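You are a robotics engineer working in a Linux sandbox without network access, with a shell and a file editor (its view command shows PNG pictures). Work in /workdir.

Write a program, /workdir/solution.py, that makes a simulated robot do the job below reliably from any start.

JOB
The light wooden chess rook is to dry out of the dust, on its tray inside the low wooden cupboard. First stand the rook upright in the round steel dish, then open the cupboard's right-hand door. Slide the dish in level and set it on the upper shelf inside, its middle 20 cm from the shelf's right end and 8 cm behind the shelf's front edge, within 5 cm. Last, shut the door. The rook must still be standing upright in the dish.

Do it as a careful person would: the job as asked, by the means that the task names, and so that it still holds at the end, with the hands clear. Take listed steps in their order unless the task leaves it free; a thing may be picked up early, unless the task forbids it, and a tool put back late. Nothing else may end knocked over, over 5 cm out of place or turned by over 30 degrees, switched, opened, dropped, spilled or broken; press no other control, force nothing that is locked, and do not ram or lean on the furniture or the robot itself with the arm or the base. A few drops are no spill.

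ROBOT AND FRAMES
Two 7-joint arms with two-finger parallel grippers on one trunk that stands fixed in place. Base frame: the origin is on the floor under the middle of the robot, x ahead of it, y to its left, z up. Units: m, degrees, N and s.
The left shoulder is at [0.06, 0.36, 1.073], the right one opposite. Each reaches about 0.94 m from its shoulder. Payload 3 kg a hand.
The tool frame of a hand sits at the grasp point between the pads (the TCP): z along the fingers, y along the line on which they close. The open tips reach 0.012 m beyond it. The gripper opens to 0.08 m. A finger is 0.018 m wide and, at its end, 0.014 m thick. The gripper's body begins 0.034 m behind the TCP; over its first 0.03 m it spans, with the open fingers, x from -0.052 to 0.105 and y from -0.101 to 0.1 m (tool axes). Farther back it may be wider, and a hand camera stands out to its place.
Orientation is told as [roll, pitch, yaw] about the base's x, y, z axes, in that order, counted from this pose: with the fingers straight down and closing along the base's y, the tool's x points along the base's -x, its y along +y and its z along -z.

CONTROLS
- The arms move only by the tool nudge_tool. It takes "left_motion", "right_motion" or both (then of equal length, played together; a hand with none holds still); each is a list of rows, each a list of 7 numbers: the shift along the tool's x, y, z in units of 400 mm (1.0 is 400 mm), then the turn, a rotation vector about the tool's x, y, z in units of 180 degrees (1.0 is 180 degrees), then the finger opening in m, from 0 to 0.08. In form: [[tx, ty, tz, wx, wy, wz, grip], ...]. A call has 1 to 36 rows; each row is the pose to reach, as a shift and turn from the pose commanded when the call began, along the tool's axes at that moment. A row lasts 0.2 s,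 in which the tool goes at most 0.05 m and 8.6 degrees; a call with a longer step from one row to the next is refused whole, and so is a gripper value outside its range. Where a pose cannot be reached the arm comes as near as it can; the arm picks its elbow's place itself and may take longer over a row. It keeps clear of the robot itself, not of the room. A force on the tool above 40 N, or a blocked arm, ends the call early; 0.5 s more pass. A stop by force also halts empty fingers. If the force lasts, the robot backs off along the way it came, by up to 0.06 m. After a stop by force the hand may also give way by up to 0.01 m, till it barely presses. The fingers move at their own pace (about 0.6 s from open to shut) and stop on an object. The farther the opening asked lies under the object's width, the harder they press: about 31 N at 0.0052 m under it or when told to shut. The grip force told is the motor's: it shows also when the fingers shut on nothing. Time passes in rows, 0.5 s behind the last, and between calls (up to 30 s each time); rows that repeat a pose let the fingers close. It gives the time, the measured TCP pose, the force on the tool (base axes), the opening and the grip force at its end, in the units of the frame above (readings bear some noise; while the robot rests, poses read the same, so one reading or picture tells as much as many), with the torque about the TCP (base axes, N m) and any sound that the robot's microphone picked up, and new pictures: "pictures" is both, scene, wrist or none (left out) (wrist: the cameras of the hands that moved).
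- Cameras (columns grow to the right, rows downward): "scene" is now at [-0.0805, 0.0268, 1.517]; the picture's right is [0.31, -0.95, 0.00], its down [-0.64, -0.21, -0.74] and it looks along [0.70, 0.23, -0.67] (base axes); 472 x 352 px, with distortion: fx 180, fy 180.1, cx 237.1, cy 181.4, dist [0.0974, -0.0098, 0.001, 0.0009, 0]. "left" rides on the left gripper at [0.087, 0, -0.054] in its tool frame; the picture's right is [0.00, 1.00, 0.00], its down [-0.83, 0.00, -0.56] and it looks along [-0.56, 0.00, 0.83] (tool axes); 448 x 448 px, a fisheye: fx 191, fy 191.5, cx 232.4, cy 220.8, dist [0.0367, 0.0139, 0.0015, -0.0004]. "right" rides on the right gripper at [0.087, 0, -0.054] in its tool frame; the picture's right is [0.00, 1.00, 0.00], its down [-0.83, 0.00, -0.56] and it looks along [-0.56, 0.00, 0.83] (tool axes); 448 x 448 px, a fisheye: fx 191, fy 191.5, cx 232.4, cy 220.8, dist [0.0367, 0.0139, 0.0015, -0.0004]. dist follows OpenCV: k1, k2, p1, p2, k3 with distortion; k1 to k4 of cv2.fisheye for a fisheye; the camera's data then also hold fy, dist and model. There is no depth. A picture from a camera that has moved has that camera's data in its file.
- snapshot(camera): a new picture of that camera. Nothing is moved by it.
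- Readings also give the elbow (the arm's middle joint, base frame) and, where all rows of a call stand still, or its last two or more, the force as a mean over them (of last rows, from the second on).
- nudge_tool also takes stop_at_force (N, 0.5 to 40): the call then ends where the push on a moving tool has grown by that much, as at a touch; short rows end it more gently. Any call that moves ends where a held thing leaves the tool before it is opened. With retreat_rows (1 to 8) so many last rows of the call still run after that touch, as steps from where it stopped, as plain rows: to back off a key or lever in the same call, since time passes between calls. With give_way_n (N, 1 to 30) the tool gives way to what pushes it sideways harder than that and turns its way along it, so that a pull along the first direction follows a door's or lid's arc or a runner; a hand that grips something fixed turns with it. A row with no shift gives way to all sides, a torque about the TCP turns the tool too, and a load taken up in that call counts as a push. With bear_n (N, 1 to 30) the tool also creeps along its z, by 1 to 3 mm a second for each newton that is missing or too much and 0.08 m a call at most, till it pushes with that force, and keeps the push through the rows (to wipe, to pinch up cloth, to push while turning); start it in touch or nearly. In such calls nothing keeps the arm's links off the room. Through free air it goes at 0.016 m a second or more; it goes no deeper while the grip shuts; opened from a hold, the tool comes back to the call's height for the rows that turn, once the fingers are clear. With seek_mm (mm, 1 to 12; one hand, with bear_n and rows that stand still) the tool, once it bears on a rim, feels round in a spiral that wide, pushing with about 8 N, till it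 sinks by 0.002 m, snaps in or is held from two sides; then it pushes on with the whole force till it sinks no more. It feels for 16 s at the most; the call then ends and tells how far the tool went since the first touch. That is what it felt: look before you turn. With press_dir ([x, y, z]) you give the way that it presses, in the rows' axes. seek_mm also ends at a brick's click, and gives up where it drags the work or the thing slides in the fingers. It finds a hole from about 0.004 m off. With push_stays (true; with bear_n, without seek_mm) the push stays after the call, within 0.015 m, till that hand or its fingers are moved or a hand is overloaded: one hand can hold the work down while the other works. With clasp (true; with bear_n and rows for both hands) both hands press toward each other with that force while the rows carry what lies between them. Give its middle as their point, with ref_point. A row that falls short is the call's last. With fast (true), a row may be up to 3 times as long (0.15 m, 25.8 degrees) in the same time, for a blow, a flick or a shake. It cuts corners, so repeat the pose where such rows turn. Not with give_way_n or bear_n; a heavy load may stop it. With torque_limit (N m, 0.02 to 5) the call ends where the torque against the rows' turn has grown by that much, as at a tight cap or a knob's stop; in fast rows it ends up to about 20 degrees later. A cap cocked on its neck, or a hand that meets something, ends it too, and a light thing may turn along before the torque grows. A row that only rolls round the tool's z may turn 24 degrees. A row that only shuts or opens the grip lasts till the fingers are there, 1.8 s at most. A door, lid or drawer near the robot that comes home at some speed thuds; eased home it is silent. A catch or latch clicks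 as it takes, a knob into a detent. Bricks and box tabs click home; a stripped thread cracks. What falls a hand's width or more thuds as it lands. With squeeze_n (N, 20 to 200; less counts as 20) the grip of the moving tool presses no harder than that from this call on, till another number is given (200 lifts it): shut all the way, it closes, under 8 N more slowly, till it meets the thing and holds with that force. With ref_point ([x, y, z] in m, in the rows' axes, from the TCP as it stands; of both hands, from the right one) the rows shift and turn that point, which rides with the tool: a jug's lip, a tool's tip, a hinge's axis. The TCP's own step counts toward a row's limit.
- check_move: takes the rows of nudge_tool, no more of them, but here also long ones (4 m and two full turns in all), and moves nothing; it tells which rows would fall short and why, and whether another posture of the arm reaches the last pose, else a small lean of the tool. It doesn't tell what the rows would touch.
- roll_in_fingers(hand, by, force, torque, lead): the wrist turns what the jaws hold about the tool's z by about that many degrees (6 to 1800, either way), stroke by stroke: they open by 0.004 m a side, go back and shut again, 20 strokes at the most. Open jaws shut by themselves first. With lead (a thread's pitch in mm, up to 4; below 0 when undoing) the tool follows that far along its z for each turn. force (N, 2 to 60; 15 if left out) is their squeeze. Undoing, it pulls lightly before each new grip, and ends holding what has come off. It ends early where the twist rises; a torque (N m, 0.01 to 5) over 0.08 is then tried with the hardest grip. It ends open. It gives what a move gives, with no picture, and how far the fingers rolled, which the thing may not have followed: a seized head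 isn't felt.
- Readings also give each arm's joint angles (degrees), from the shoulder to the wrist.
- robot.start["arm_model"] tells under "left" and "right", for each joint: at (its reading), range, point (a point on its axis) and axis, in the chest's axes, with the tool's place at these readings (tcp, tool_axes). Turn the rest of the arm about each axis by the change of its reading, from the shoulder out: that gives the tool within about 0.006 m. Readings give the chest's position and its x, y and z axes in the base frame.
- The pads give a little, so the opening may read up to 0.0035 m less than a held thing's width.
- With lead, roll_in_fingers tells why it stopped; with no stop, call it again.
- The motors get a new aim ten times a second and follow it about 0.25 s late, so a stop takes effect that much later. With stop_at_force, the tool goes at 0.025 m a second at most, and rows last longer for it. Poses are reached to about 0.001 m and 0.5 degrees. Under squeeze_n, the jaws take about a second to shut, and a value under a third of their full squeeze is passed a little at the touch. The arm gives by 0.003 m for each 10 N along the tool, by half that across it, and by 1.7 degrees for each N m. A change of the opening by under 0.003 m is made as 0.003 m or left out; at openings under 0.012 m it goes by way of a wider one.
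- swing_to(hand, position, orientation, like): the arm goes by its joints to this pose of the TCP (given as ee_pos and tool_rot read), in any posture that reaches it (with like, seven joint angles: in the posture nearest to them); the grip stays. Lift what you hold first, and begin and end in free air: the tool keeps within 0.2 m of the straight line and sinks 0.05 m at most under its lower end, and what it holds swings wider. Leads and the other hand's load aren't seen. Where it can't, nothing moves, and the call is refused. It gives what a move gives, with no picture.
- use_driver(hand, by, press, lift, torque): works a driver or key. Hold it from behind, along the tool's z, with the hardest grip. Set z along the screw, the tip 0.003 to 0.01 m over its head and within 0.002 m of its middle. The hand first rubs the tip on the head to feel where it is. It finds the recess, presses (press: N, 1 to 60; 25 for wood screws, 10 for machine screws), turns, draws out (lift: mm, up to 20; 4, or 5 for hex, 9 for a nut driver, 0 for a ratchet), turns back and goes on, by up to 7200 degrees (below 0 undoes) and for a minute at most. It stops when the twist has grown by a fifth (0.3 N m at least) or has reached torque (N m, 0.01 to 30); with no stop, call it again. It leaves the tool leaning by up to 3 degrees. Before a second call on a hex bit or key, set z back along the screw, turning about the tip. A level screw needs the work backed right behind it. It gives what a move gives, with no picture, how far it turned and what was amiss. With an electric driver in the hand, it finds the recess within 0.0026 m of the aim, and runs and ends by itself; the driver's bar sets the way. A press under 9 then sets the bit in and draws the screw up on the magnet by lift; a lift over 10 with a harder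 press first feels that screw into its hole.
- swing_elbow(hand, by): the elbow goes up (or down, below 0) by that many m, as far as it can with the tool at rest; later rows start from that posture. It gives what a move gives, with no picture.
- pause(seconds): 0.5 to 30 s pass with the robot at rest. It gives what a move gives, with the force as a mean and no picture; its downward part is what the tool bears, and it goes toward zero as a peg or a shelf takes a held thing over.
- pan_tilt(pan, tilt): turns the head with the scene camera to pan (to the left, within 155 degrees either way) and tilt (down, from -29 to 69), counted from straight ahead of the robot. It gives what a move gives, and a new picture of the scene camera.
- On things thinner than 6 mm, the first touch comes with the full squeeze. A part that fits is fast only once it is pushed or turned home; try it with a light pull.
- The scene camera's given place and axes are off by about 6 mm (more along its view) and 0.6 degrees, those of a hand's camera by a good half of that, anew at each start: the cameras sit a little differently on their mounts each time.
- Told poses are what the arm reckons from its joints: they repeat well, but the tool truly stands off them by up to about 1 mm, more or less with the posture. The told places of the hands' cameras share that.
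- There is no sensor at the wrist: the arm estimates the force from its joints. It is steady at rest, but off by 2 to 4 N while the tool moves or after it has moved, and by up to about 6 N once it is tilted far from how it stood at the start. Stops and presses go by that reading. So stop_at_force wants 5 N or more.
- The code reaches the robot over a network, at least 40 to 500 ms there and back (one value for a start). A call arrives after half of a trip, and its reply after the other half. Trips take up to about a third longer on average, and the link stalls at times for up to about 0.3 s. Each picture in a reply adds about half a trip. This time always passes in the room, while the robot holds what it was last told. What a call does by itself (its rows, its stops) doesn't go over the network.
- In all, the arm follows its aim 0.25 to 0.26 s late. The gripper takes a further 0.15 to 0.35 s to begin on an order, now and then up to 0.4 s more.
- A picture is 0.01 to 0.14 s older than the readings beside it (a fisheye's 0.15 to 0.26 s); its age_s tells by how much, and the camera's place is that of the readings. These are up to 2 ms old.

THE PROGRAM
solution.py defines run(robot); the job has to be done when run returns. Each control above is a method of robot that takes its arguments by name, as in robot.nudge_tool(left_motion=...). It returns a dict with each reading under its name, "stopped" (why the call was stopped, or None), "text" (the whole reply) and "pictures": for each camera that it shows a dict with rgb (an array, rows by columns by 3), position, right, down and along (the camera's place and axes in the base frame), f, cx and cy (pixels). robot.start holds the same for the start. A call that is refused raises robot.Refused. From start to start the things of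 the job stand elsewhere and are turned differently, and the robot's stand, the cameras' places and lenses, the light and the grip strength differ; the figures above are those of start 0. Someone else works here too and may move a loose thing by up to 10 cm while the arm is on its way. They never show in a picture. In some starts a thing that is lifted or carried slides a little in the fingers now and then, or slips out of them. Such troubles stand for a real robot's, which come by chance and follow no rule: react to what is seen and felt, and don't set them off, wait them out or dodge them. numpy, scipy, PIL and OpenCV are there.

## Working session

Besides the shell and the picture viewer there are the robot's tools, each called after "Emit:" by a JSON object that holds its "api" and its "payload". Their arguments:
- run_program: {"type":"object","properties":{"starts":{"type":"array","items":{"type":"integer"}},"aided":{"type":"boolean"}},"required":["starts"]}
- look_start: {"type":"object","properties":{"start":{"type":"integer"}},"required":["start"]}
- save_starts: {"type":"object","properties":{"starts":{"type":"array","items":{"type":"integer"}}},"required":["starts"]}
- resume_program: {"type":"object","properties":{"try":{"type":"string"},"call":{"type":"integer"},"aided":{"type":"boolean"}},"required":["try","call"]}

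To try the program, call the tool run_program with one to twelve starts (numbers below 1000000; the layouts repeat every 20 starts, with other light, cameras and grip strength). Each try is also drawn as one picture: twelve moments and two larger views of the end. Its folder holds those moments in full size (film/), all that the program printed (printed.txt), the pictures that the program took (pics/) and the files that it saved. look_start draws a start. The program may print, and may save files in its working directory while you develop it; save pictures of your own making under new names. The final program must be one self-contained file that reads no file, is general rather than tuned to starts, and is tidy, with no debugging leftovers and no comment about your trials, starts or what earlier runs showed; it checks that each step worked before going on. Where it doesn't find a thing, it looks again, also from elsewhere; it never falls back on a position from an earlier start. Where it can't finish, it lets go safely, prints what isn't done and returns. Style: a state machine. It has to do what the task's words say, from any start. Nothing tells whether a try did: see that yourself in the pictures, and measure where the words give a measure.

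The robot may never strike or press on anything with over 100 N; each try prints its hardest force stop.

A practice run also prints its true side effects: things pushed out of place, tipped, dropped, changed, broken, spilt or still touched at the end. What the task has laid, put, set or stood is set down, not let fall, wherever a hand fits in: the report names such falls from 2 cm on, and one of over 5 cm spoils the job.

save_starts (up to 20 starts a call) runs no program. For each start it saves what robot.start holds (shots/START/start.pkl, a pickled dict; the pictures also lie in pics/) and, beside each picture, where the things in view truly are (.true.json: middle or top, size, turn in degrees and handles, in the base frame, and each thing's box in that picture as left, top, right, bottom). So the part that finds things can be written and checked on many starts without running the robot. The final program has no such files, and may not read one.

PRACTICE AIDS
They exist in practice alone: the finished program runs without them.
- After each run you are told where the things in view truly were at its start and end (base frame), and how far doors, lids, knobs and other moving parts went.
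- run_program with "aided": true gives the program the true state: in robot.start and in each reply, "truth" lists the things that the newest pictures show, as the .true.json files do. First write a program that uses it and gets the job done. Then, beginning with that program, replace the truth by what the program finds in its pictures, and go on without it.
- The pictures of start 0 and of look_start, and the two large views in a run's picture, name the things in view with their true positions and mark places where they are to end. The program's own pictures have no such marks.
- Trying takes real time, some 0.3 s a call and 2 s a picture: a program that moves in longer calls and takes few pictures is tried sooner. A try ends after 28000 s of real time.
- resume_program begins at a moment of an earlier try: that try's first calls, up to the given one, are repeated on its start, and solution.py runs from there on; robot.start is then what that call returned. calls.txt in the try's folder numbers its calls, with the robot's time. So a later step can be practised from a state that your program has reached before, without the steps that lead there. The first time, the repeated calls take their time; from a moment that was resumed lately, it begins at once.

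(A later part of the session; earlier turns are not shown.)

```bash
cd /workdir && cat src/c_vision.py
```

```text
# ---------------------------------------------------------------- pictures

class View:
    """One picture, with its lens, its camera's pose and the parts of it that the robot hides."""

    def __init__(self, picture, body, arm):
        self.body, self.arm = body, arm
        self.told = shift(picture["position"])
        axes = np.transpose([picture[axis] for axis in ("right", "down", "along")])
        self.told[:3, :3] = Rotation.from_matrix(axes).as_matrix()
        self.middle = np.array([picture["cx"], picture["cy"]])
        self.focal = np.array([picture["f"], picture.get("fy", picture["f"])])
        k = np.r_[picture.get("dist", []), np.zeros(5)]
        if picture.get("model") == "fisheye":
            self.angles = np.linspace(0, 1.12, 200)
            self.radii = self.angles * np.polyval([*k[3::-1], 1], self.angles ** 2)
        else:
            self.angles = np.linspace(0, 1.0, 200)
            slopes = np.tan(self.angles)
            self.radii = slopes * np.polyval([k[4], k[1], k[0], 1], slopes ** 2)

        rgb = np.log(cv2.GaussianBlur(np.asarray(picture["rgb"], np.float32), (0, 0), 0.7) + 8)
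        self.lens_rays = self.rays_of(np.indices(rgb.shape[1::-1]).T)
        self.clear = (self.lens_rays[..., 2] > np.cos(self.angles[-2])) & ~self.hidden()
        # Warmth tells wood from steel, floor and walls, and redness the rook from paler wood.
        # Both are counted from grey, which is what a hand's own body looks like.
        grey = rgb[-70:-25, 170:-170].reshape(-1, 3) if arm else rgb.reshape(-1, 3)
        self.light = rgb.mean(axis=2)
        self.warmth = rgb[..., 0] - rgb[..., 2] - np.median(grey[:, 0] - grey[:, 2])
        self.redness = np.clip(rgb[..., 0] - rgb[..., 1] - np.median(grey[:, 0] - grey[:, 1]), 0.06, 0.28)
        self.wood = np.clip((self.warmth - 0.14) / 0.05, -1, 1)

    def hidden(self):
        if self.arm is None:
            balls = [arm.balls(arm.joints[None], arm.opening)[0] for arm in self.body.arms]
            balls = into(self.told, np.concatenate(balls))
            reach = np.sqrt(np.maximum(np.sum(balls ** 2, axis=1) - np.tile(RADII + 0.02, 2) ** 2, 0))
            return np.any([self.lens_rays @ ball > far for ball, far in zip(balls, reach)], axis=0)
        lens = np.linalg.inv(self.arm.pose) @ self.told
        half = self.arm.read("width") / 2
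        boxes = [((-0.1, -0.3, -0.2), (0.024, 0.3, -0.03))]
        for side, (out, back, tip) in product((-1, 1), ((0.018, -0.012, 0.016), (0.033, -0.04, -0.006))):
            near, far = sorted([side * (half - 0.004), side * (half + out)])
            boxes.append(((-0.012, near, back), (0.012, far, tip)))
        rays = self.lens_rays @ lens[:3, :3].T
        return np.any([box_hit(lens[:3, 3], rays, box) for box in boxes], axis=0)

    @property
    def pose(self):
        """The camera's pose in the cupboard's frame."""
        pose = np.linalg.inv(self.body.room.frame) @ self.told
        return pose @ self.arm.mount if self.arm else pose

    def rays_of(self, pixels):
        """The directions, in the camera's axes, in which these pixels look."""
        flat = (pixels - self.middle) / self.focal
        radius = np.linalg.norm(flat, axis=-1, keepdims=True) + 1e-9
        angle = np.interp(radius, self.radii, self.angles)
        return np.concatenate([flat / radius * np.sin(angle), np.cos(angle)], axis=-1)

    def pixels(self, points):
        """Where points (cupboard frame) show; far outside the picture if they don't."""
        seen = into(self.pose, points)
        aside = np.linalg.norm(seen[..., :2], axis=-1, keepdims=True) + 1e-9
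        radius = np.interp(np.arctan2(aside, seen[..., 2:]), self.angles, self.radii, right=5)
        return self.middle + self.focal * seen[..., :2] * radius / aside

    def sample(self, channel, points):
        """A channel's values at points (cupboard frame); NaN where the picture shows none."""
        pixels = self.pixels(points).astype(np.float32).reshape(-1, points.shape[-2], 2)
        shown = channel.astype(np.float32)
        shown[~self.clear] = np.nan
        values = cv2.remap(shown, pixels, None, cv2.INTER_LINEAR, borderValue=[np.nan] * 4)
        return values.reshape(points.shape[:-1] + channel.shape[2:])


def find_cupboard(views):
    """The frame, to some centimetres, of the box that covers the most wood; None if none does."""
    centre = np.array([DEPTH, WIDTH, 0]) / 2

    def frame(guess):
        return shift([*guess[:2], 0]) @ turn("z", 100 * guess[2]) @ shift(-centre)

    def thinned(step):
        keep = [view.clear & (np.indices(view.clear.shape) % step == 0).all(axis=0) for view in views]
        return [(view.told, view.lens_rays[k], view.wood[k]) for view, k in zip(views, keep)]

    def covered(guess, samples):
        back = np.linalg.inv(frame(guess))
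        return np.concatenate([wood[box_hit((back @ told)[:3, 3], rays @ (back @ told)[:3, :3].T, CUPBOARD)]
                               for told, rays, wood in samples])

    def cost(guess, samples):
        return -covered(guess, samples).sum()

    few, many = thinned(14), thinned(4)
    guesses = lattice(np.arange(0.2, 1.25, 0.1), np.arange(-1, 1.05, 0.1), np.arange(-0.9, 1, 0.2))
    guesses = sorted(guesses.reshape(-1, 3), key=lambda guess: cost(guess, few))[:4]
    best = min((descend(cost, guess, 0.05, 0.002, many) for guess in guesses), key=lambda fit: fit.fun)
    wood = covered(best.x, many)
    return frame(best.x) if len(wood) > 300 and wood.mean() > 0.45 else None


def lying_rook(spot, heading, tilt=ROOK_LYING_TILT):
    """The pose of the rook's foot when it lies with its middle over a spot, head toward a heading."""
    return (shift(spot + ROOK_LYING_HEIGHT * UP) @ turn("z", heading) @ turn("y", tilt)
            @ shift(-ROOK_HEIGHT / 2 * UP))


def tilt_of(rook):
    return np.degrees(np.arccos(rook[2, 2]))


def upright(rook):
    return rook is not None and tilt_of(rook) < 15


def middle_of(rook):
    return out_of(rook, ROOK_HEIGHT / 2 * UP)


def rings(outline, count):
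    """Points on the circles of a turned shape: one row for each height and radius."""
    heights, radii = np.transpose(outline)[..., None, None]
    return heights * UP + radii * bearing(np.arange(count) * 360 / count)


def rook_points(rook):
    return out_of(rook, rings(ROOK_OUTLINE, 12)).reshape(-1, 3)


def dish_points(dish):
    return dish + rings([(DISH_FLOOR, DISH_FLOOR_RADIUS), (DISH_HEIGHT, DISH_RADIUS)], 60).reshape(-1, 3)


# Straight lines of the shut cupboard: their two ends and the way across them. A seam is a dark
# line; at a border the wood ends, going that way.
SEAMS = [((SEAM_X, 0.02, TOP), (SEAM_X, 0.66, TOP), (1, 0, 0)),
         ((0.003, SEAM_Y, TOP), (0.016, SEAM_Y, TOP), (0, 1, 0)),
         ((0, SEAM_Y, 0.6), (0, SEAM_Y, 0.79), (0, 1, 0))]
BORDERS = [((0.03, 0, TOP), (0.39, 0, TOP), (0, -1, 0)),
           ((0, 0, 0.6), (0, 0, 0.79), (0, -1, 0)),
           ((0, WIDTH, 0.6), (0, WIDTH, 0.79), (0, 1, 0)),
           ((DEPTH, 0.02, TOP), (DEPTH, 0.5, TOP), (1, 0, 0))]


def trace_line(view, line, reach):
    """The rays (camera axes) along which a line shows, looked for within reach of its place."""
    start, end, across = np.array(line)
    pieces = max(2, int(np.linalg.norm(end - start) / 0.025))
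    along = np.linspace(start, end, 6 * pieces).reshape(pieces, 6, 1, 3)
    points = along + np.arange(-reach, reach, 0.0005)[:, None] * across
    if line in SEAMS:
        profiles = view.sample(view.light, points).mean(axis=1)
        strength = ndimage.gaussian_filter1d(profiles, 8) - ndimage.gaussian_filter1d(profiles, 2)
    else:
        profiles = view.sample(np.clip(view.warmth, 0, 0.3), points).mean(axis=1)
        strength = -20 * ndimage.gaussian_filter1d(profiles, 3, order=1)
    found = points.mean(axis=1)[np.arange(pieces), strength.argmax(axis=1)]
    return view.rays_of(view.pixels(found[strength.max(axis=1) > 0.04]))


def refine_cupboard(views):
    """Fit the cupboard's frame and the camera's seat on its hand to the lines; False if they don't fit."""
    room, arm = views[0].body.room, views[0].arm
    frame, mount = room.frame, arm.mount

    def misses(change, traces):
        """Applies a change (mm and tenths of a degree); how far the rays then miss, in half pixels."""
        room.frame = frame @ shift([*change[:2] / 1000, 0]) @ turn("z", change[2] / 10)
        arm.mount = shift(change[3:6] / 1000)
        arm.mount[:3, :3] = Rotation.from_rotvec(change[6:] / 10, degrees=True).as_matrix()
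        found = [np.zeros(0)]
        for view, (start, end, _), rays in traces:
            normal = np.cross(*into(view.pose, np.array([start, end])))
            found.append(2 * view.focal[0] * rays @ normal / np.linalg.norm(normal))
        return np.concatenate(found)

    def cost(change, traces, tolerance):
        strain = np.sum((change[3:] / 2.5) ** 2)
        return tolerance ** 2 * np.log1p((misses(change, traces) / tolerance) ** 2).sum() + 3 * strain

    change = np.zeros(9)
    for reach, tolerance in ((0.03, 6), (0.015, 3), (0.012, 1.5)):
        traces = [(view, line, trace_line(view, line, reach)) for view in views for line in SEAMS + BORDERS
                  if line[0][2] == TOP or view.pose[0, 3] < -0.08]
        change = minimize(cost, change, (traces, tolerance), tol=0.05).x
        left = np.abs(misses(change, traces))
    if np.sum(left < 3) > max(40, 0.6 * len(left)):
        return True
    room.frame, arm.mount = frame, mount
    return False


def find_door(views):
    """The angle at which the door covers the most wood that isn't the cupboard's body."""
    angles = np.arange(0.0, 109.0)
    cover = np.zeros(len(angles))
    for view in views:
        pose, keep = view.pose, view.clear[::3, ::3]
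        rays, wood = view.lens_rays[::3, ::3][keep], view.wood[::3, ::3][keep]
        for box in (TOP_BOARD, LEFT_DOOR):
            past = ~box_hit(pose[:3, 3], rays @ pose[:3, :3].T, box)
            rays, wood = rays[past], wood[past]
        for i, angle in enumerate(angles):
            on_door = turn("z", -angle) @ pose
            cover[i] += wood[box_hit(on_door[:3, 3], rays @ on_door[:3, :3].T, DOOR)].sum()
    return angles[cover.argmax()]


def floor_plan(height, step):
    """A grid of points over the cupboard's right and middle part."""
    return lattice(np.arange(-0.04, DEPTH + 0.02, step), np.arange(-0.03, 0.68, step), [height])[:, :, 0]


def find_dish(views, level):
    """The place of the dish on a level, by the circle of its rim; None if there is none."""
    step = 0.001
    grid = floor_plan(level + DISH_HEIGHT, step)
    edges = np.zeros(grid.shape[:2], complex)
    for view in views:
        # Squared slopes, as complex numbers, keep an edge's direction but not which side is lighter.
        slopes = 0
        for channel in (view.light, 3 * view.warmth):
            flat = view.sample(channel, grid)
            along_x, along_y = (ndimage.gaussian_filter(flat, 1, order) for order in ((1, 0), (0, 1)))
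            slopes = slopes + np.nan_to_num(along_x + 1j * along_y) ** 2
        edges += slopes / (np.abs(slopes) + 0.04 ** 2) / len(views)
    span = np.arange(-65, 66) * step
    spokes = span[:, None] + 1j * span
    ring = np.exp(-0.5 * ((np.abs(spokes) - DISH_RADIUS) / 0.001) ** 2)
    score = fftconvolve(edges, ring / ring.sum() * np.exp(-2j * np.angle(spokes)), "same").real
    find_dish.score = score
    return grid.reshape(-1, 3)[score.argmax()] - DISH_HEIGHT * UP if score.max() > 0.25 else None


def rook_likeness(view, rook):
    """How well (-1 to 1) the picture's redness matches the rook's outline at this pose."""
    fine = 3
    circles = view.pixels(out_of(rook, rings(ROOK_OUTLINE, 16)))
    margin = 2 + int(0.3 * np.ptp(circles[0], axis=0).max())
    low = circles.min(axis=(0, 1)).astype(int) - margin
    high = circles.max(axis=(0, 1)).astype(int) + margin + 2
    if np.any(low < 0) or np.any(high > view.clear.shape[::-1]):
        return 0.0
    drawn = np.zeros(fine * (high - low)[::-1], np.float32)
    corners = np.round(16 * ((circles - low + 0.5) * fine - 0.5)).astype(np.int32)
    for pair in zip(corners, corners[1:]):
        cv2.fillConvexPoly(drawn, cv2.convexHull(np.vstack(pair)), 1.0, shift=4)
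    drawn = cv2.GaussianBlur(drawn, (0, 0), 1.1 * fine)[1::fine, 1::fine]
    window = np.s_[low[1]:high[1], low[0]:high[0]]
    about = cv2.distanceTransform(np.uint8(drawn < 0.3), cv2.DIST_L2, 3) <= margin
    shown = about & view.clear[window]
    if shown.sum() < 0.6 * about.sum():
        return 0.0
    spread = np.cov(drawn[shown], view.redness[window][shown])
    return spread[0, 1] / np.sqrt((spread[0, 0] + 1e-4) * (spread[1, 1] + 0.015 ** 2))


def red_spots(views, level):
    """The places on a level where the pictures agree on something small and reddish."""
    grid = floor_plan(level + 0.022, 0.003)
    blobs = 0
    for view in views:
        red = np.nan_to_num(view.sample(view.redness, grid), nan=view.redness.min())
        blobs = blobs + ndimage.gaussian_filter(red, 2) - ndimage.gaussian_filter(red, 6)
    peaks = np.flatnonzero(blobs == ndimage.maximum_filter(blobs, 7))
    return grid.reshape(-1, 3)[peaks[np.argsort(-blobs.flat[peaks])[:12]]]


def find_rook(views, level, dish):
    """The pose of the rook's foot on a level or in the dish; None if the pictures show no rook."""
    degrees_per_m = 2000

    def pose(guess):
        """A guess is x and y if it stands; a heading too if it lies; height and tilt too if it leans."""
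        spot = np.array([*guess[:2], level])
        if len(guess) == 5:
            return lying_rook(spot + guess[3] * UP, *degrees_per_m * guess[[2, 4]])
        if level_distance(spot, dish) < DISH_FLOOR_RADIUS:
            spot[2] += DISH_FLOOR
        return lying_rook(spot, degrees_per_m * guess[2]) if len(guess) == 3 else shift(spot)

    def cost(guess):
        return 0.04 * (len(guess) == 5) - np.mean([rook_likeness(view, pose(guess)) for view in views])

    def fitted(guesses, count):
        return [descend(cost, guess, 0.004, 0.0003) for guess in sorted(guesses, key=cost)[:count]]

    spots = red_spots(views, level)
    lying = [np.r_[(spot + along * bearing(heading))[:2], heading / degrees_per_m]
             for spot, heading, along in product(spots, range(0, 360, 30), (-0.015, 0, 0.015))]
    fits = fitted(lying, 6)
    leaning = [np.r_[fit.x[:2], fit.x[2] + flip / degrees_per_m, 0.02, tilt / degrees_per_m]
               for fit, flip, tilt in product(fits, (0, 180), (65, 90, 115))
               if level_distance(fit.x, dish) < DISH_RADIUS + ROOK_HEIGHT / 2]
    fits += [fit for fit in fitted(leaning, 4) if not upright(pose(fit.x))]
    fits += fitted(spots[:, :2], 3)
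    best = min(fits, key=lambda fit: fit.fun)
    find_rook.fits = fits
    return pose(best.x) if best.fun < -0.6 else None


def find_rook_again(view, rook):
    """How far the rook is off a pose if it is still about there, else None."""
    def cost(offset):
        return 500 * offset @ offset - rook_likeness(view, shift([*offset, 0]) @ rook)

    best = descend(cost, np.zeros(2), 0.003, 0.0002)
    find_rook_again.best = best
    return np.array([*best.x, 0]) if best.fun < -0.55 and np.linalg.norm(best.x) < 0.012 else None


def raised_points(view, other):
    """Points on things that rise from the top, by matching two pictures taken close together."""
    origin, rays = view.pose[:3, 3], view.lens_rays[::2, ::2] @ view.pose[:3, :3].T
    rays = rays.astype(np.float32)
    first, second = (cv2.GaussianBlur(np.dstack([each.light, each.warmth]), (0, 0), 0.8) for each in (view, other))
    first = np.where(view.clear[..., None], first, np.nan)[::2, ::2]

    def variance(patches):
        mean, square = (cv2.GaussianBlur(each, (5, 5), 1.5) for each in (patches, patches ** 2))
        return (square - mean ** 2).sum(axis=2)

    def mismatch(depth):
        there = other.sample(second, origin + depth * rays)
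        return np.nan_to_num((variance(there - first) + 2e-4) / (own + 2e-4), nan=9)

    own = variance(first)
    depths = 1 / np.linspace(1 / 0.8, 1 / 0.15, 48)
    costs = np.array([mismatch(depth) for depth in depths])
    best, least = costs.argmin(axis=0), costs.min(axis=0)
    rival = np.where(np.abs(np.arange(len(depths))[:, None, None] - best) > 3, costs, 9).min(axis=0)
    flat = mismatch((origin[2] - TOP) / np.maximum(-rays[..., 2:], 0.01))
    sure = (least < 0.12) & (rival > 3 * least) & (flat > 4 * least)
    return origin + depths[best[sure], None] * rays[sure]


def find_clutter(views):
    """Points that fill the things on the top, from pairs of pictures; under flat things, a layer."""
    step = 0.01
    axes = np.arange(0.04, DEPTH - 0.01, step), np.arange(0.02, WIDTH, step), TOP + np.arange(-step, 0.3, step)
    space = lattice(*axes)
    points = np.vstack([raised_points(*pair) for pair in zip(views[::2], views[1::2])])
    hits = np.histogramdd(points, [np.r_[axis, axis[-1] + step] - step / 2 for axis in axes])[0]
    hits[..., axes[2] < TOP + 0.015] = 0
    solid = (hits > 0) & (27 * ndimage.uniform_filter(hits, 3, mode="constant") > 12)
    # The hand hides the tops of tall things, so these count as filling the whole height.
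    solid[..., -1] = solid[..., axes[2] > TOP + 0.13].any(axis=2)
    warmth = np.array([view.sample(view.warmth, space[:, :, 1]) for view in views])
    bare = np.any(np.abs(warmth - np.nanmedian(warmth)) < 0.08, axis=0)
    solid[..., 0] = ndimage.binary_opening(~bare, np.ones((2, 2)))
    return space[np.logical_or.accumulate(solid[..., ::-1], axis=2)[..., ::-1]]
```

```bash
cd /workdir && cat dev/load.py dev/wrap.py dev/topple.py dev/feas2.py dev/lg.sh; ls; ls -d */ ; ls runs 2>/dev/null | tail -30
```

```text
import sys,pickle,time,glob,json,os
sys.path.insert(0,'/workdir/dev')
import cam
from mont import mont
exec(compile(''.join(open(f).read() for f in sorted(glob.glob('/workdir/src/*.py'))),'/tmp/all.py','exec'))
open('/tmp/all.py','w').write(''.join(open(f).read() for f in sorted(glob.glob('/workdir/src/*.py'))))
np.set_printoptions(precision=3,suppress=True,linewidth=180)
def true_frame(s):
    o,R=cam.frame(s); F=shift(o); F[:3,:3]=R; return F
def body_of(s):
    class R: start=pickle.load(open(f'/workdir/shots/{s}/start.pkl','rb'))
    return Body(R)
def ferr(F,T):
    d=np.linalg.inv(T)@F; return np.array([d[0,3]*1000,d[1,3]*1000,heading_of(d[:3,0])])
def load(files,truth_frame=True):
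    """views of some saved snapshots"""
    run=os.path.dirname(files[0]); s=int(run.split('start')[-1])
    class R: start=pickle.load(open(run+'/start.pkl','rb'))
    b=Body(R); V=[]
    for f in files:
        d=pickle.load(open(f,'rb')); b.reading=d['reading']
        (n,p),=d['pictures'].items(); arm={'left':b.arms[0],'right':b.arms[1]}.get(n)
        v=View(p,b,arm); v.rgb=p['rgb']; v.d=d; v.f=f; V.append(v)
    b.T=true_frame(s); b.room=Room(b.T if truth_frame else V[0].d['frame'])
    b.room.door=d['door']
    for a,m in zip(b.arms,d['mounts']): a.mount=m
    b.truth=d['truth']
    if b.truth:
        b.dish=into(b.T,np.array(b.truth['steel parts dish']['centre']))-.017*UP
        b.rookc=into(b.T,np.array(b.truth['chess rook']['centre'])); b.tilt=b.truth['chess rook']['tilt']
        b.door=b.truth['right paint cupboard door']['now']
    return b,V
def groups(pattern):
    G={}
    for f in sorted(glob.glob('/workdir/runs/'+pattern)): G.setdefault((os.path.dirname(f),os.path.basename(f)[:3]),[]).append(f)
    return list(G.values())
def tag(g): return g[0].split('runs/')[1].replace('.pkl','').replace('start','s')


# ================= DEV WRAPPER =================
import pickle as _pk, sys as _sys, time as _time
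np.set_printoptions(precision=4, suppress=True, linewidth=200)
_T = {}
_S = {'state': '', 'n': 0, 'k': 0, 'job': None}
_logf = open('log.txt', 'w', buffering=1)
def _log(*a): print(*a, file=_logf)
def _tframe():
    d = _T['right paint cupboard door']; p = np.array(d['pivot']); h = np.array(d['handles'][0]) - p
    yaw = np.round((heading_of(h) - 96.2 - d['now']) / 45) * 45
    return shift([p[0], p[1], 0]) @ turn('z', yaw)
class _Rob:
    def __init__(s, r):
        s._r = r; s.start = r.start; s.Refused = r.Refused
        for t in r.start.get('truth', []): _T[t['name']] = t
    def __getattr__(s, name):
        f = getattr(s._r, name)
        def call(**kw):
            try: r = f(**kw)
            except s.Refused as e:
                _log('   REFUSED', name, e); raise
            for t in r.get('truth', []) or []: _T[t['name']] = t
            if name == 'snapshot':
                job = _S['job']; _S['n'] += 1
                _pk.dump(dict(pictures=r['pictures'], truth=dict(_T), reading={k: v for k, v in job.body.reading.items() if k not in ('pictures', 'truth')}, state=_S['state'],
                              frame=job.room and job.room.frame, mounts=[a.mount for a in job.body.arms], door=job.room and job.room.door, dish=job.dish, rook=job.rook),
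                         open('v%02d_%02d_%s.pkl' % (_S['k'], _S['n'], _S['state']), 'wb'))
                if _T: _log('   snap', _S['n'], [(into(_tframe(), np.array(_T[k]['centre'])), _T[k].get('tilt')) for k in ('chess rook', 'steel parts dish') if k in _T], _T['right paint cupboard door']['now'])
            elif 'time_s' in r:
                h = kw.get('hand') or ('left' if 'left_motion' in kw else 'right'); room = _S['job'].room
                extra = [x for x in r['text'].split('\n') if x and not x.startswith(('left', 'right', 'chest', 'head', 'time'))]
                _log('  ', name[:5], h[0], len(kw.get(h + '_motion', [])), 't', r['time_s'], room and into(room.frame, np.array(r[h + '_ee_pos'])), 'F', r[h + '_force'], 'w', r[h + '_width'], r[h + '_finger_force'], 'q', np.round(r[h + '_joint angles']).astype(int), r['stopped'] or '', extra or '')
            return r
        return call
def _wrap_state(name):
    f = getattr(Job, name)
    def g(self):
        _S['job'] = self; _S['state'] = name; _S['k'] += 1; t = _time.process_time()
        _log('==', _S['k'], name)
        try:
            nxt = f(self)
            return _HOOK(self, name, nxt)
        except Trouble as e:
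            _log('   TROUBLE', e); raise
        finally:
            _log('   cpu %.1f' % (_time.process_time() - t), 'dish', self.dish, 'rook', self.rook is not None and (self.rook[:3, 3], self.rook[:3, 2]), 'door', self.room and self.room.door, 'plan', self.plan and (self.plan.arm.name, round(float(self.plan.cost), 2), bool(self.plan.crowded)))
            if name == 'survey': _log('   frame', self.room.frame[:2, 3], heading_of(self.room.frame[:3, 0]), 'mount', self.main.mount[:3, 3])
    setattr(Job, name, g)
def _HOOK(job, name, nxt): return nxt
for _n in STATES: _wrap_state(_n)
_run = run
def run(robot):
    _pk.dump(robot.start, open('start.pkl', 'wb'))
    _run(_Rob(robot))

def _HOOK(job, name, nxt):
    """dev only: tip the rook over somewhere, to practise the recovery"""
    if nxt == 'open_door' and _S.get('tips', 0) >= _TIPS: return nxt if _WHOLE else None
    if name not in ('survey', 'search') or nxt not in ('move_rook', 'open_door') or _S.get('tips', 0) >= _TIPS: return nxt
    _S['tips'] = _S.get('tips', 0) + 1
    rnd = np.random.default_rng(int(job.robot.start['pictures']['scene']['rgb'].sum()) + _S['tips'])
    for _ in range(40):
        job.mind(rook=False)
        inside = rnd.uniform() < 0.4
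        spot = job.dish + (rnd.uniform(0, .028) if inside else rnd.uniform(.08, .14)) * bearing(rnd.uniform(0, 360)) + inside * DISH_FLOOR * UP
        h = rnd.uniform(0, 360); end = spot + .07 * bearing(h)
        if not (.11 < spot[0] < .26 and .11 < end[0] < .3): continue
        edge = spot + .0155 * bearing(h)
        tip = shift(edge + .004 * UP) @ turn('z', h) @ turn('y', 40) @ turn('z', -h) @ shift(-edge)
        routes = [hop(tool(job.rook[:3, 3] + ROOK_HEAD * UP, h0), tip @ tool(spot + ROOK_HEAD * UP, h + d), .095, HEAD_GRIP, abs(h0) / 300) for h0 in range(-90, 91, 30) for d in (0, 180, 20, -20)]
        plan = job.body.plan(routes, arms=[job.main])
        if plan and not plan.crowded: break
    else: return nxt
    _log('   TOPPLE', inside, spot, h)
    arm = job.begin(routes); _, take, lifted, over, place, away = job.plan.poses
    m = job.rook_shift(arm); job.take(m @ take); job.carry(m @ lifted, over); arm.feel(place, force=6); job.release(away)
    job.rook = None
    return 'survey'
import sys,pickle,time
exec(open('/workdir/src/a_head.py').read()+open('/workdir/src/b_motion.py').read())
np.set_printoptions(precision=3,suppress=True,linewidth=160)
class R: start=pickle.load(open('/workdir/shots/0/start.pkl','rb'))
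b=Body(R)
LAY=[((.726,.198),45),((.761,.162),45),((.726,.056),45),((.655,.056),45),((.726,.127),45),((.797,.339),45),((.761,.092),45),((.655,.127),45),((.603,-.424),0)]
def door_routes(a0,a1):
    angles=np.linspace(a0,a1,9); out=[];tags=[]
    for (lean,spin),f0,f1 in product([(28,0),(40,0),(55,0),(62,180),(75,180)],range(-45,46,15),range(-45,46,15)):
        if abs(f0-f1)>75: continue
        arc=[turn('z',a)@tool(HANDLE,f,lean,spin) for a,f in zip(angles,np.linspace(f0,f1,9))]
        out.append(Route([backed(arc[0],.04),*arc,backed(arc[-1],.04)],0.04,abs(f0-f1)/150)); tags.append((lean,spin,f0,f1))
    return out,[a0,*angles,a1],tags
def rim(c,h,spin,lam): return tool(c+0.0275*UP-0.055*bearing(h),h,22,spin)@turn('y',lam)
def dish_routes(c):
    out=[];tags=[]
    for h0,h1,spin,lam in product(range(-60,61,20),range(-60,61,15),(90,-90),(-20,0,20)):
        g=rim(c,h0,spin,lam); e=rim(GOAL,h1,spin,lam)
        out.append(Route([backed(g,.06),g,raised(g,.02),rim(np.array([-.085,.22,.82]),h1,spin,lam),rim(np.array([-.085,.22,.66]),h1,spin,lam),rim(np.array([-.04,.22,.475]),h1,spin,lam),raised(e,.02),e,backed(e,.04)],0.03,abs(lam)/60+abs(h0-h1)/300)); tags.append((h0,h1,spin,lam))
    return out,None,tags
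if __name__=='__main__':
  for piv,yaw in LAY:
    b.room=Room(shift([*piv,0])@turn('z',yaw)); print('==',piv,yaw)
    for name,(routes,doors,tags) in [('door',door_routes(0,83)),('dish',dish_routes(np.array([.14,.28,.8])))]:
        b.room.door=83
        for arm in b.arms:
            t=time.time(); p=b.rate(arm,routes,doors)
            print(' ',name,arm.name,'%.1fs'%(time.time()-t),p and ([tg for tg,r in zip(tags,routes) if r.poses is p.poses][0],round(float(p.cost),2),p.joints.round()))
#!/bin/bash
# lg.sh run from to
sed 's/array//g; s/  */ /g; s/stopped in row/STOP/; s/; the commanded pose.*//; s/the force on the tool changed by as much as was asked/touch/; s/[()]//g' /workdir/runs/$1/log.txt | awk -v a=$2 -v b=$3 '/^==/{k=$2} k>=a&&k<=b' | cut -c1-200
dev
pics
runs
shots
solution.py
src
start0
dev/
pics/
runs/
shots/
src/
start0/
007_start2
007_start5
008_start0
008_start5
009_start10
009_start5
009_start6
010_start106
010_start126
010_start146
010_start166
010_start26
010_start28
010_start46
010_start48
010_start66
010_start68
010_start86
010_start88
011_start0
012_start1
012_start12
012_start19
012_start3
012_start8
012_start9
013_start1
013_start12
013_start19
013_start8
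```

```bash
cd /workdir; bash dev/lg.sh 013_start12 8 40 | tail -40; bash dev/lg.sh 013_start19 1 40 | grep -E "==|cpu|TROUBLE|frame"
```

```text
 cpu 2.5 dish [0.133 0.281 0.8 ] rook [0.1367, 0.2788, 0.814 ], [0., 0., 1.] door 83.0 plan 'left', 1.03, False
 frame [0.7283 0.0559] 45.13503499606909 mount [0.0018 0.0041 0.0058]
== 27 stow_dish
 TROUBLE neither arm can make the move
 cpu 6.0 dish [0.133 0.281 0.8 ] rook [0.1367, 0.2788, 0.814 ], [0., 0., 1.] door 83.0 plan 'left', 1.03, False
== 28 survey
 swing l 0 t 505.8 [0.0363 0.3856 0.9916] F [-1.5, 1.0, 0.5] w 0.0798 0.0 q [ 63 -42 -66 151 -47 49 9] 
 nudge l 2 t 506.9 [0.0363 0.3854 0.9916] F [-1.6, 0.8, 0.6] w 0.0798 0.1 q [ 63 -42 -66 151 -47 49 9] 
 snap 91 [[0.1386, 0.2786, 0.842 ], 0, [0.1344, 0.2786, 0.817 ], 0] 83.5
 nudge l 2 t 508.4 [0.0633 0.4144 0.9886] F [-1.9, 0.3, 1.3] w 0.0798 0.1 q [ 59 -44 -67 152 -49 49 4] 
 snap 92 [[0.1386, 0.2786, 0.842 ], 0, [0.1344, 0.2786, 0.817 ], 0] 83.5
 nudge l 11 t 511.6 [-0.0363 0.2802 0.9921] F [-0.3, 1.1, 2.0] w 0.0798 0.1 q [ 61 -16 -42 147 -43 39 82] 
 snap 93 [[0.1386, 0.2786, 0.842 ], 0, [0.1344, 0.2786, 0.817 ], 0] 83.5
 nudge l 2 t 513.0 [-0.0432 0.3195 0.9877] F [-0.6, 0.2, 3.1] w 0.0798 0.0 q [ 58 -24 -42 154 -50 41 85] 
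 snap 94 [[0.1386, 0.2786, 0.842 ], 0, [0.1344, 0.2786, 0.817 ], 0] 83.5
 nudge l 11 t 516.2 [0.069 0.1925 0.9902] F [-0.4, -1.2, 2.7] w 0.0798 0.0 q [ 58 19 -47 113 4 55 95] 
 snap 95 [[0.1386, 0.2786, 0.842 ], 0, [0.1344, 0.2786, 0.817 ], 0] 83.5
 nudge l 2 t 517.7 [0.0319 0.2082 0.9886] F [-0.6, 0.4, 2.0] w 0.0798 0.0 q [ 63 12 -48 121 -1 53 101] 
 snap 96 [[0.1386, 0.2786, 0.842 ], 0, [0.1344, 0.2786, 0.817 ], 0] 83.5
 cpu 2.4 dish [0.134 0.28 0.8 ] rook [0.137 , 0.2785, 0.814 ], [0., 0., 1.] door 83.0 plan 'left', 0.97, False
 frame [0.7283 0.0559] 45.13503499606909 mount [0.0018 0.0041 0.0058]
== 29 stow_dish
 TROUBLE neither arm can make the move
 cpu 6.2 dish [0.134 0.28 0.8 ] rook [0.137 , 0.2785, 0.814 ], [0., 0., 1.] door 83.0 plan 'left', 0.97, False
== 30 survey
 swing l 0 t 527.3 [0.0317 0.2081 0.9885] F [-0.6, 0.4, 2.4] w 0.0798 0.1 q [ 63 12 -48 121 -1 53 101] 
 nudge l 2 t 528.4 [0.0317 0.2081 0.9885] F [-0.7, 0.3, 2.4] w 0.0798 0.0 q [ 63 12 -48 121 -1 53 101] 
 snap 97 [[0.1386, 0.2786, 0.842 ], 0, [0.1344, 0.2786, 0.817 ], 0] 83.5
 nudge l 2 t 529.8 [0.0681 0.192 0.9913] F [-1.8, 1.2, 2.1] w 0.0798 0.1 q [ 59 19 -48 113 5 55 94] 
 snap 98 [[0.1386, 0.2786, 0.842 ], 0, [0.1344, 0.2786, 0.817 ], 0] 83.5
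 nudge l 11 t 533.0 [-0.0434 0.3199 0.9864] F [-2.2, -0.3, 1.8] w 0.0798 0.1 q [ 61 -25 -45 154 -52 42 87] 
 snap 99 [[0.1386, 0.2786, 0.842 ], 0, [0.1344, 0.2786, 0.817 ], 0] 83.5
 nudge l 2 t 534.5 [-0.0364 0.2797 0.9931] F [-1.4, 1.1, 1.4] w 0.0798 0.0 q [ 66 -17 -46 147 -45 41 83] 
 snap 100 [[0.1386, 0.2786, 0.842 ], 0, [0.1344, 0.2786, 0.817 ], 0] 83.5
 nudge l 11 t 537.8 [0.0638 0.415 0.9885] F [-1.5, -0.3, 3.1] w 0.0798 0.0 q [ 61 -46 -68 151 -51 52 6] 
 snap 101 [[0.1386, 0.2786, 0.842 ], 0, [0.1344, 0.2786, 0.817 ], 0] 83.5
 nudge l 2 t 539.2 [0.0358 0.3853 0.9913] F [-2.5, 1.2, 1.6] w 0.0798 0.1 q [ 65 -44 -67 151 -50 50 10] 
 snap 102 [[0.1386, 0.2786, 0.842 ], 0, [0.1344, 0.2786, 0.817 ], 0] 83.5
 cpu 2.8 dish [0.133 0.281 0.8 ] rook [0.1365, 0.2791, 0.814 ], [0., 0., 1.] door 83.0 plan 'left', 1.03, False
 frame [0.7283 0.0559] 45.13503499606909 mount [0.0018 0.0041 0.0058]
== 1 locate
 cpu 0.4 dish None rook False door 0.0 plan None
== 2 survey
 TROUBLE STOP 4 right hand: the held thing left the tool
 cpu 4.0 dish [0.152 0.299 0.8 ] rook [0.0654, 0.4023, 0.8 ], [0., 0., 1.] door 0.0 plan 'right', 0.37, False
 frame [ 0.6024 -0.4235] -0.09242389775841964 mount [-0.0011 -0.0002 0.0002]
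== 3 survey
 cpu 4.2 dish [0.152 0.3 0.8 ] rook False door 0.0 plan 'right', 0.21, False
 frame [ 0.6031 -0.423 ] -0.1384074351238675 mount [-0.002 -0.0005 0.0024]
== 4 survey
 cpu 2.9 dish [0.151 0.301 0.8 ] rook [0.2761, 0.3359, 0.8155], [ 0.0969, 0.9934, -0.061 ] door 0.0 plan 'right', 0.54, False
 frame [ 0.6042 -0.423 ] -0.01217098052339036 mount [-0.0025 -0.0006 0.0031]
== 5 search
 cpu 1.3 dish [0.153 0.3 0.8 ] rook [0.1974, 0.2208, 0.8 ], [0., 0., 1.] door 0.0 plan 'right', 1.57, False
== 6 move_rook
 TROUBLE the rook is no longer where it was
 cpu 0.8 dish [0.153 0.3 0.8 ] rook [0.1974, 0.2208, 0.8 ], [0., 0., 1.] door 0.0 plan 'right', 0.26, False
== 7 survey
 cpu 2.8 dish [0.151 0.3 0.8 ] rook [0.1345, 0.176 , 0.8 ], [0., 0., 1.] door 0.0 plan 'right', 0.54, False
 frame [ 0.6035 -0.4228] -0.10255489361689606 mount [-0.0022 -0.0003 0.003 ]
== 8 move_rook
 TROUBLE STOP 8 right hand: the held thing left the tool
 cpu 0.9 dish [0.151 0.3 0.8 ] rook False door 0.0 plan 'right', 0.35, False
== 9 survey
 cpu 3.1 dish [0.151 0.299 0.8 ] rook [0.1541, 0.284 , 0.814 ], [0., 0., 1.] door 0.0 plan 'right', 0.49, False
 frame [ 0.6028 -0.4222] -0.17430221351189606 mount [-0.0018 -0.0011 0.0026]
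== 10 open_door
 TROUBLE neither arm can make the move
 cpu 0.9 dish [0.151 0.299 0.8 ] rook [0.1541, 0.284 , 0.814 ], [0., 0., 1.] door 0.0 plan 'right', 0.49, False
== 11 survey
 cpu 3.1 dish [0.152 0.3 0.8 ] rook [0.1531, 0.2844, 0.814 ], [0., 0., 1.] door 0.0 plan 'right', 0.45, False
 frame [ 0.6041 -0.4229] -0.023475856179994786 mount [-0.0022 -0.0002 0.0026]
== 12 open_door
 TROUBLE neither arm can make the move
 cpu 1.1 dish [0.152 0.3 0.8 ] rook [0.1531, 0.2844, 0.814 ], [0., 0., 1.] door 0.0 plan 'right', 0.45, False
== 13 survey
 cpu 3.7 dish [0.151 0.301 0.8 ] rook [0.1539, 0.2856, 0.814 ], [0., 0., 1.] door 0.0 plan 'right', 0.41, False
 frame [ 0.6033 -0.4232] -0.1424709804207622 mount [-0.002 -0.0005 0.0032]
== 14 open_door
 TROUBLE neither arm can make the move
 cpu 1.1 dish [0.151 0.301 0.8 ] rook [0.1539, 0.2856, 0.814 ], [0., 0., 1.] door 0.0 plan 'right', 0.41, False
== 15 survey
 cpu 3.3 dish [0.152 0.299 0.8 ] rook [0.1536, 0.2847, 0.814 ], [0., 0., 1.] door 0.0 plan 'right', 0.45, False
 frame [ 0.6032 -0.4225] -0.12476931235130341 mount [-0.0019 -0.0004 0.0026]
== 16 open_door
 TROUBLE neither arm can make the move
 cpu 1.1 dish [0.152 0.299 0.8 ] rook [0.1536, 0.2847, 0.814 ], [0., 0., 1.] door 0.0 plan 'right', 0.45, False
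== 17 survey
 cpu 3.6 dish [0.151 0.301 0.8 ] rook [0.1539, 0.2854, 0.814 ], [0., 0., 1.] door 0.0 plan 'right', 0.42, False
 frame [ 0.6038 -0.4228] -0.09289534551522147 mount [-0.0019 0. 0.0033]
```

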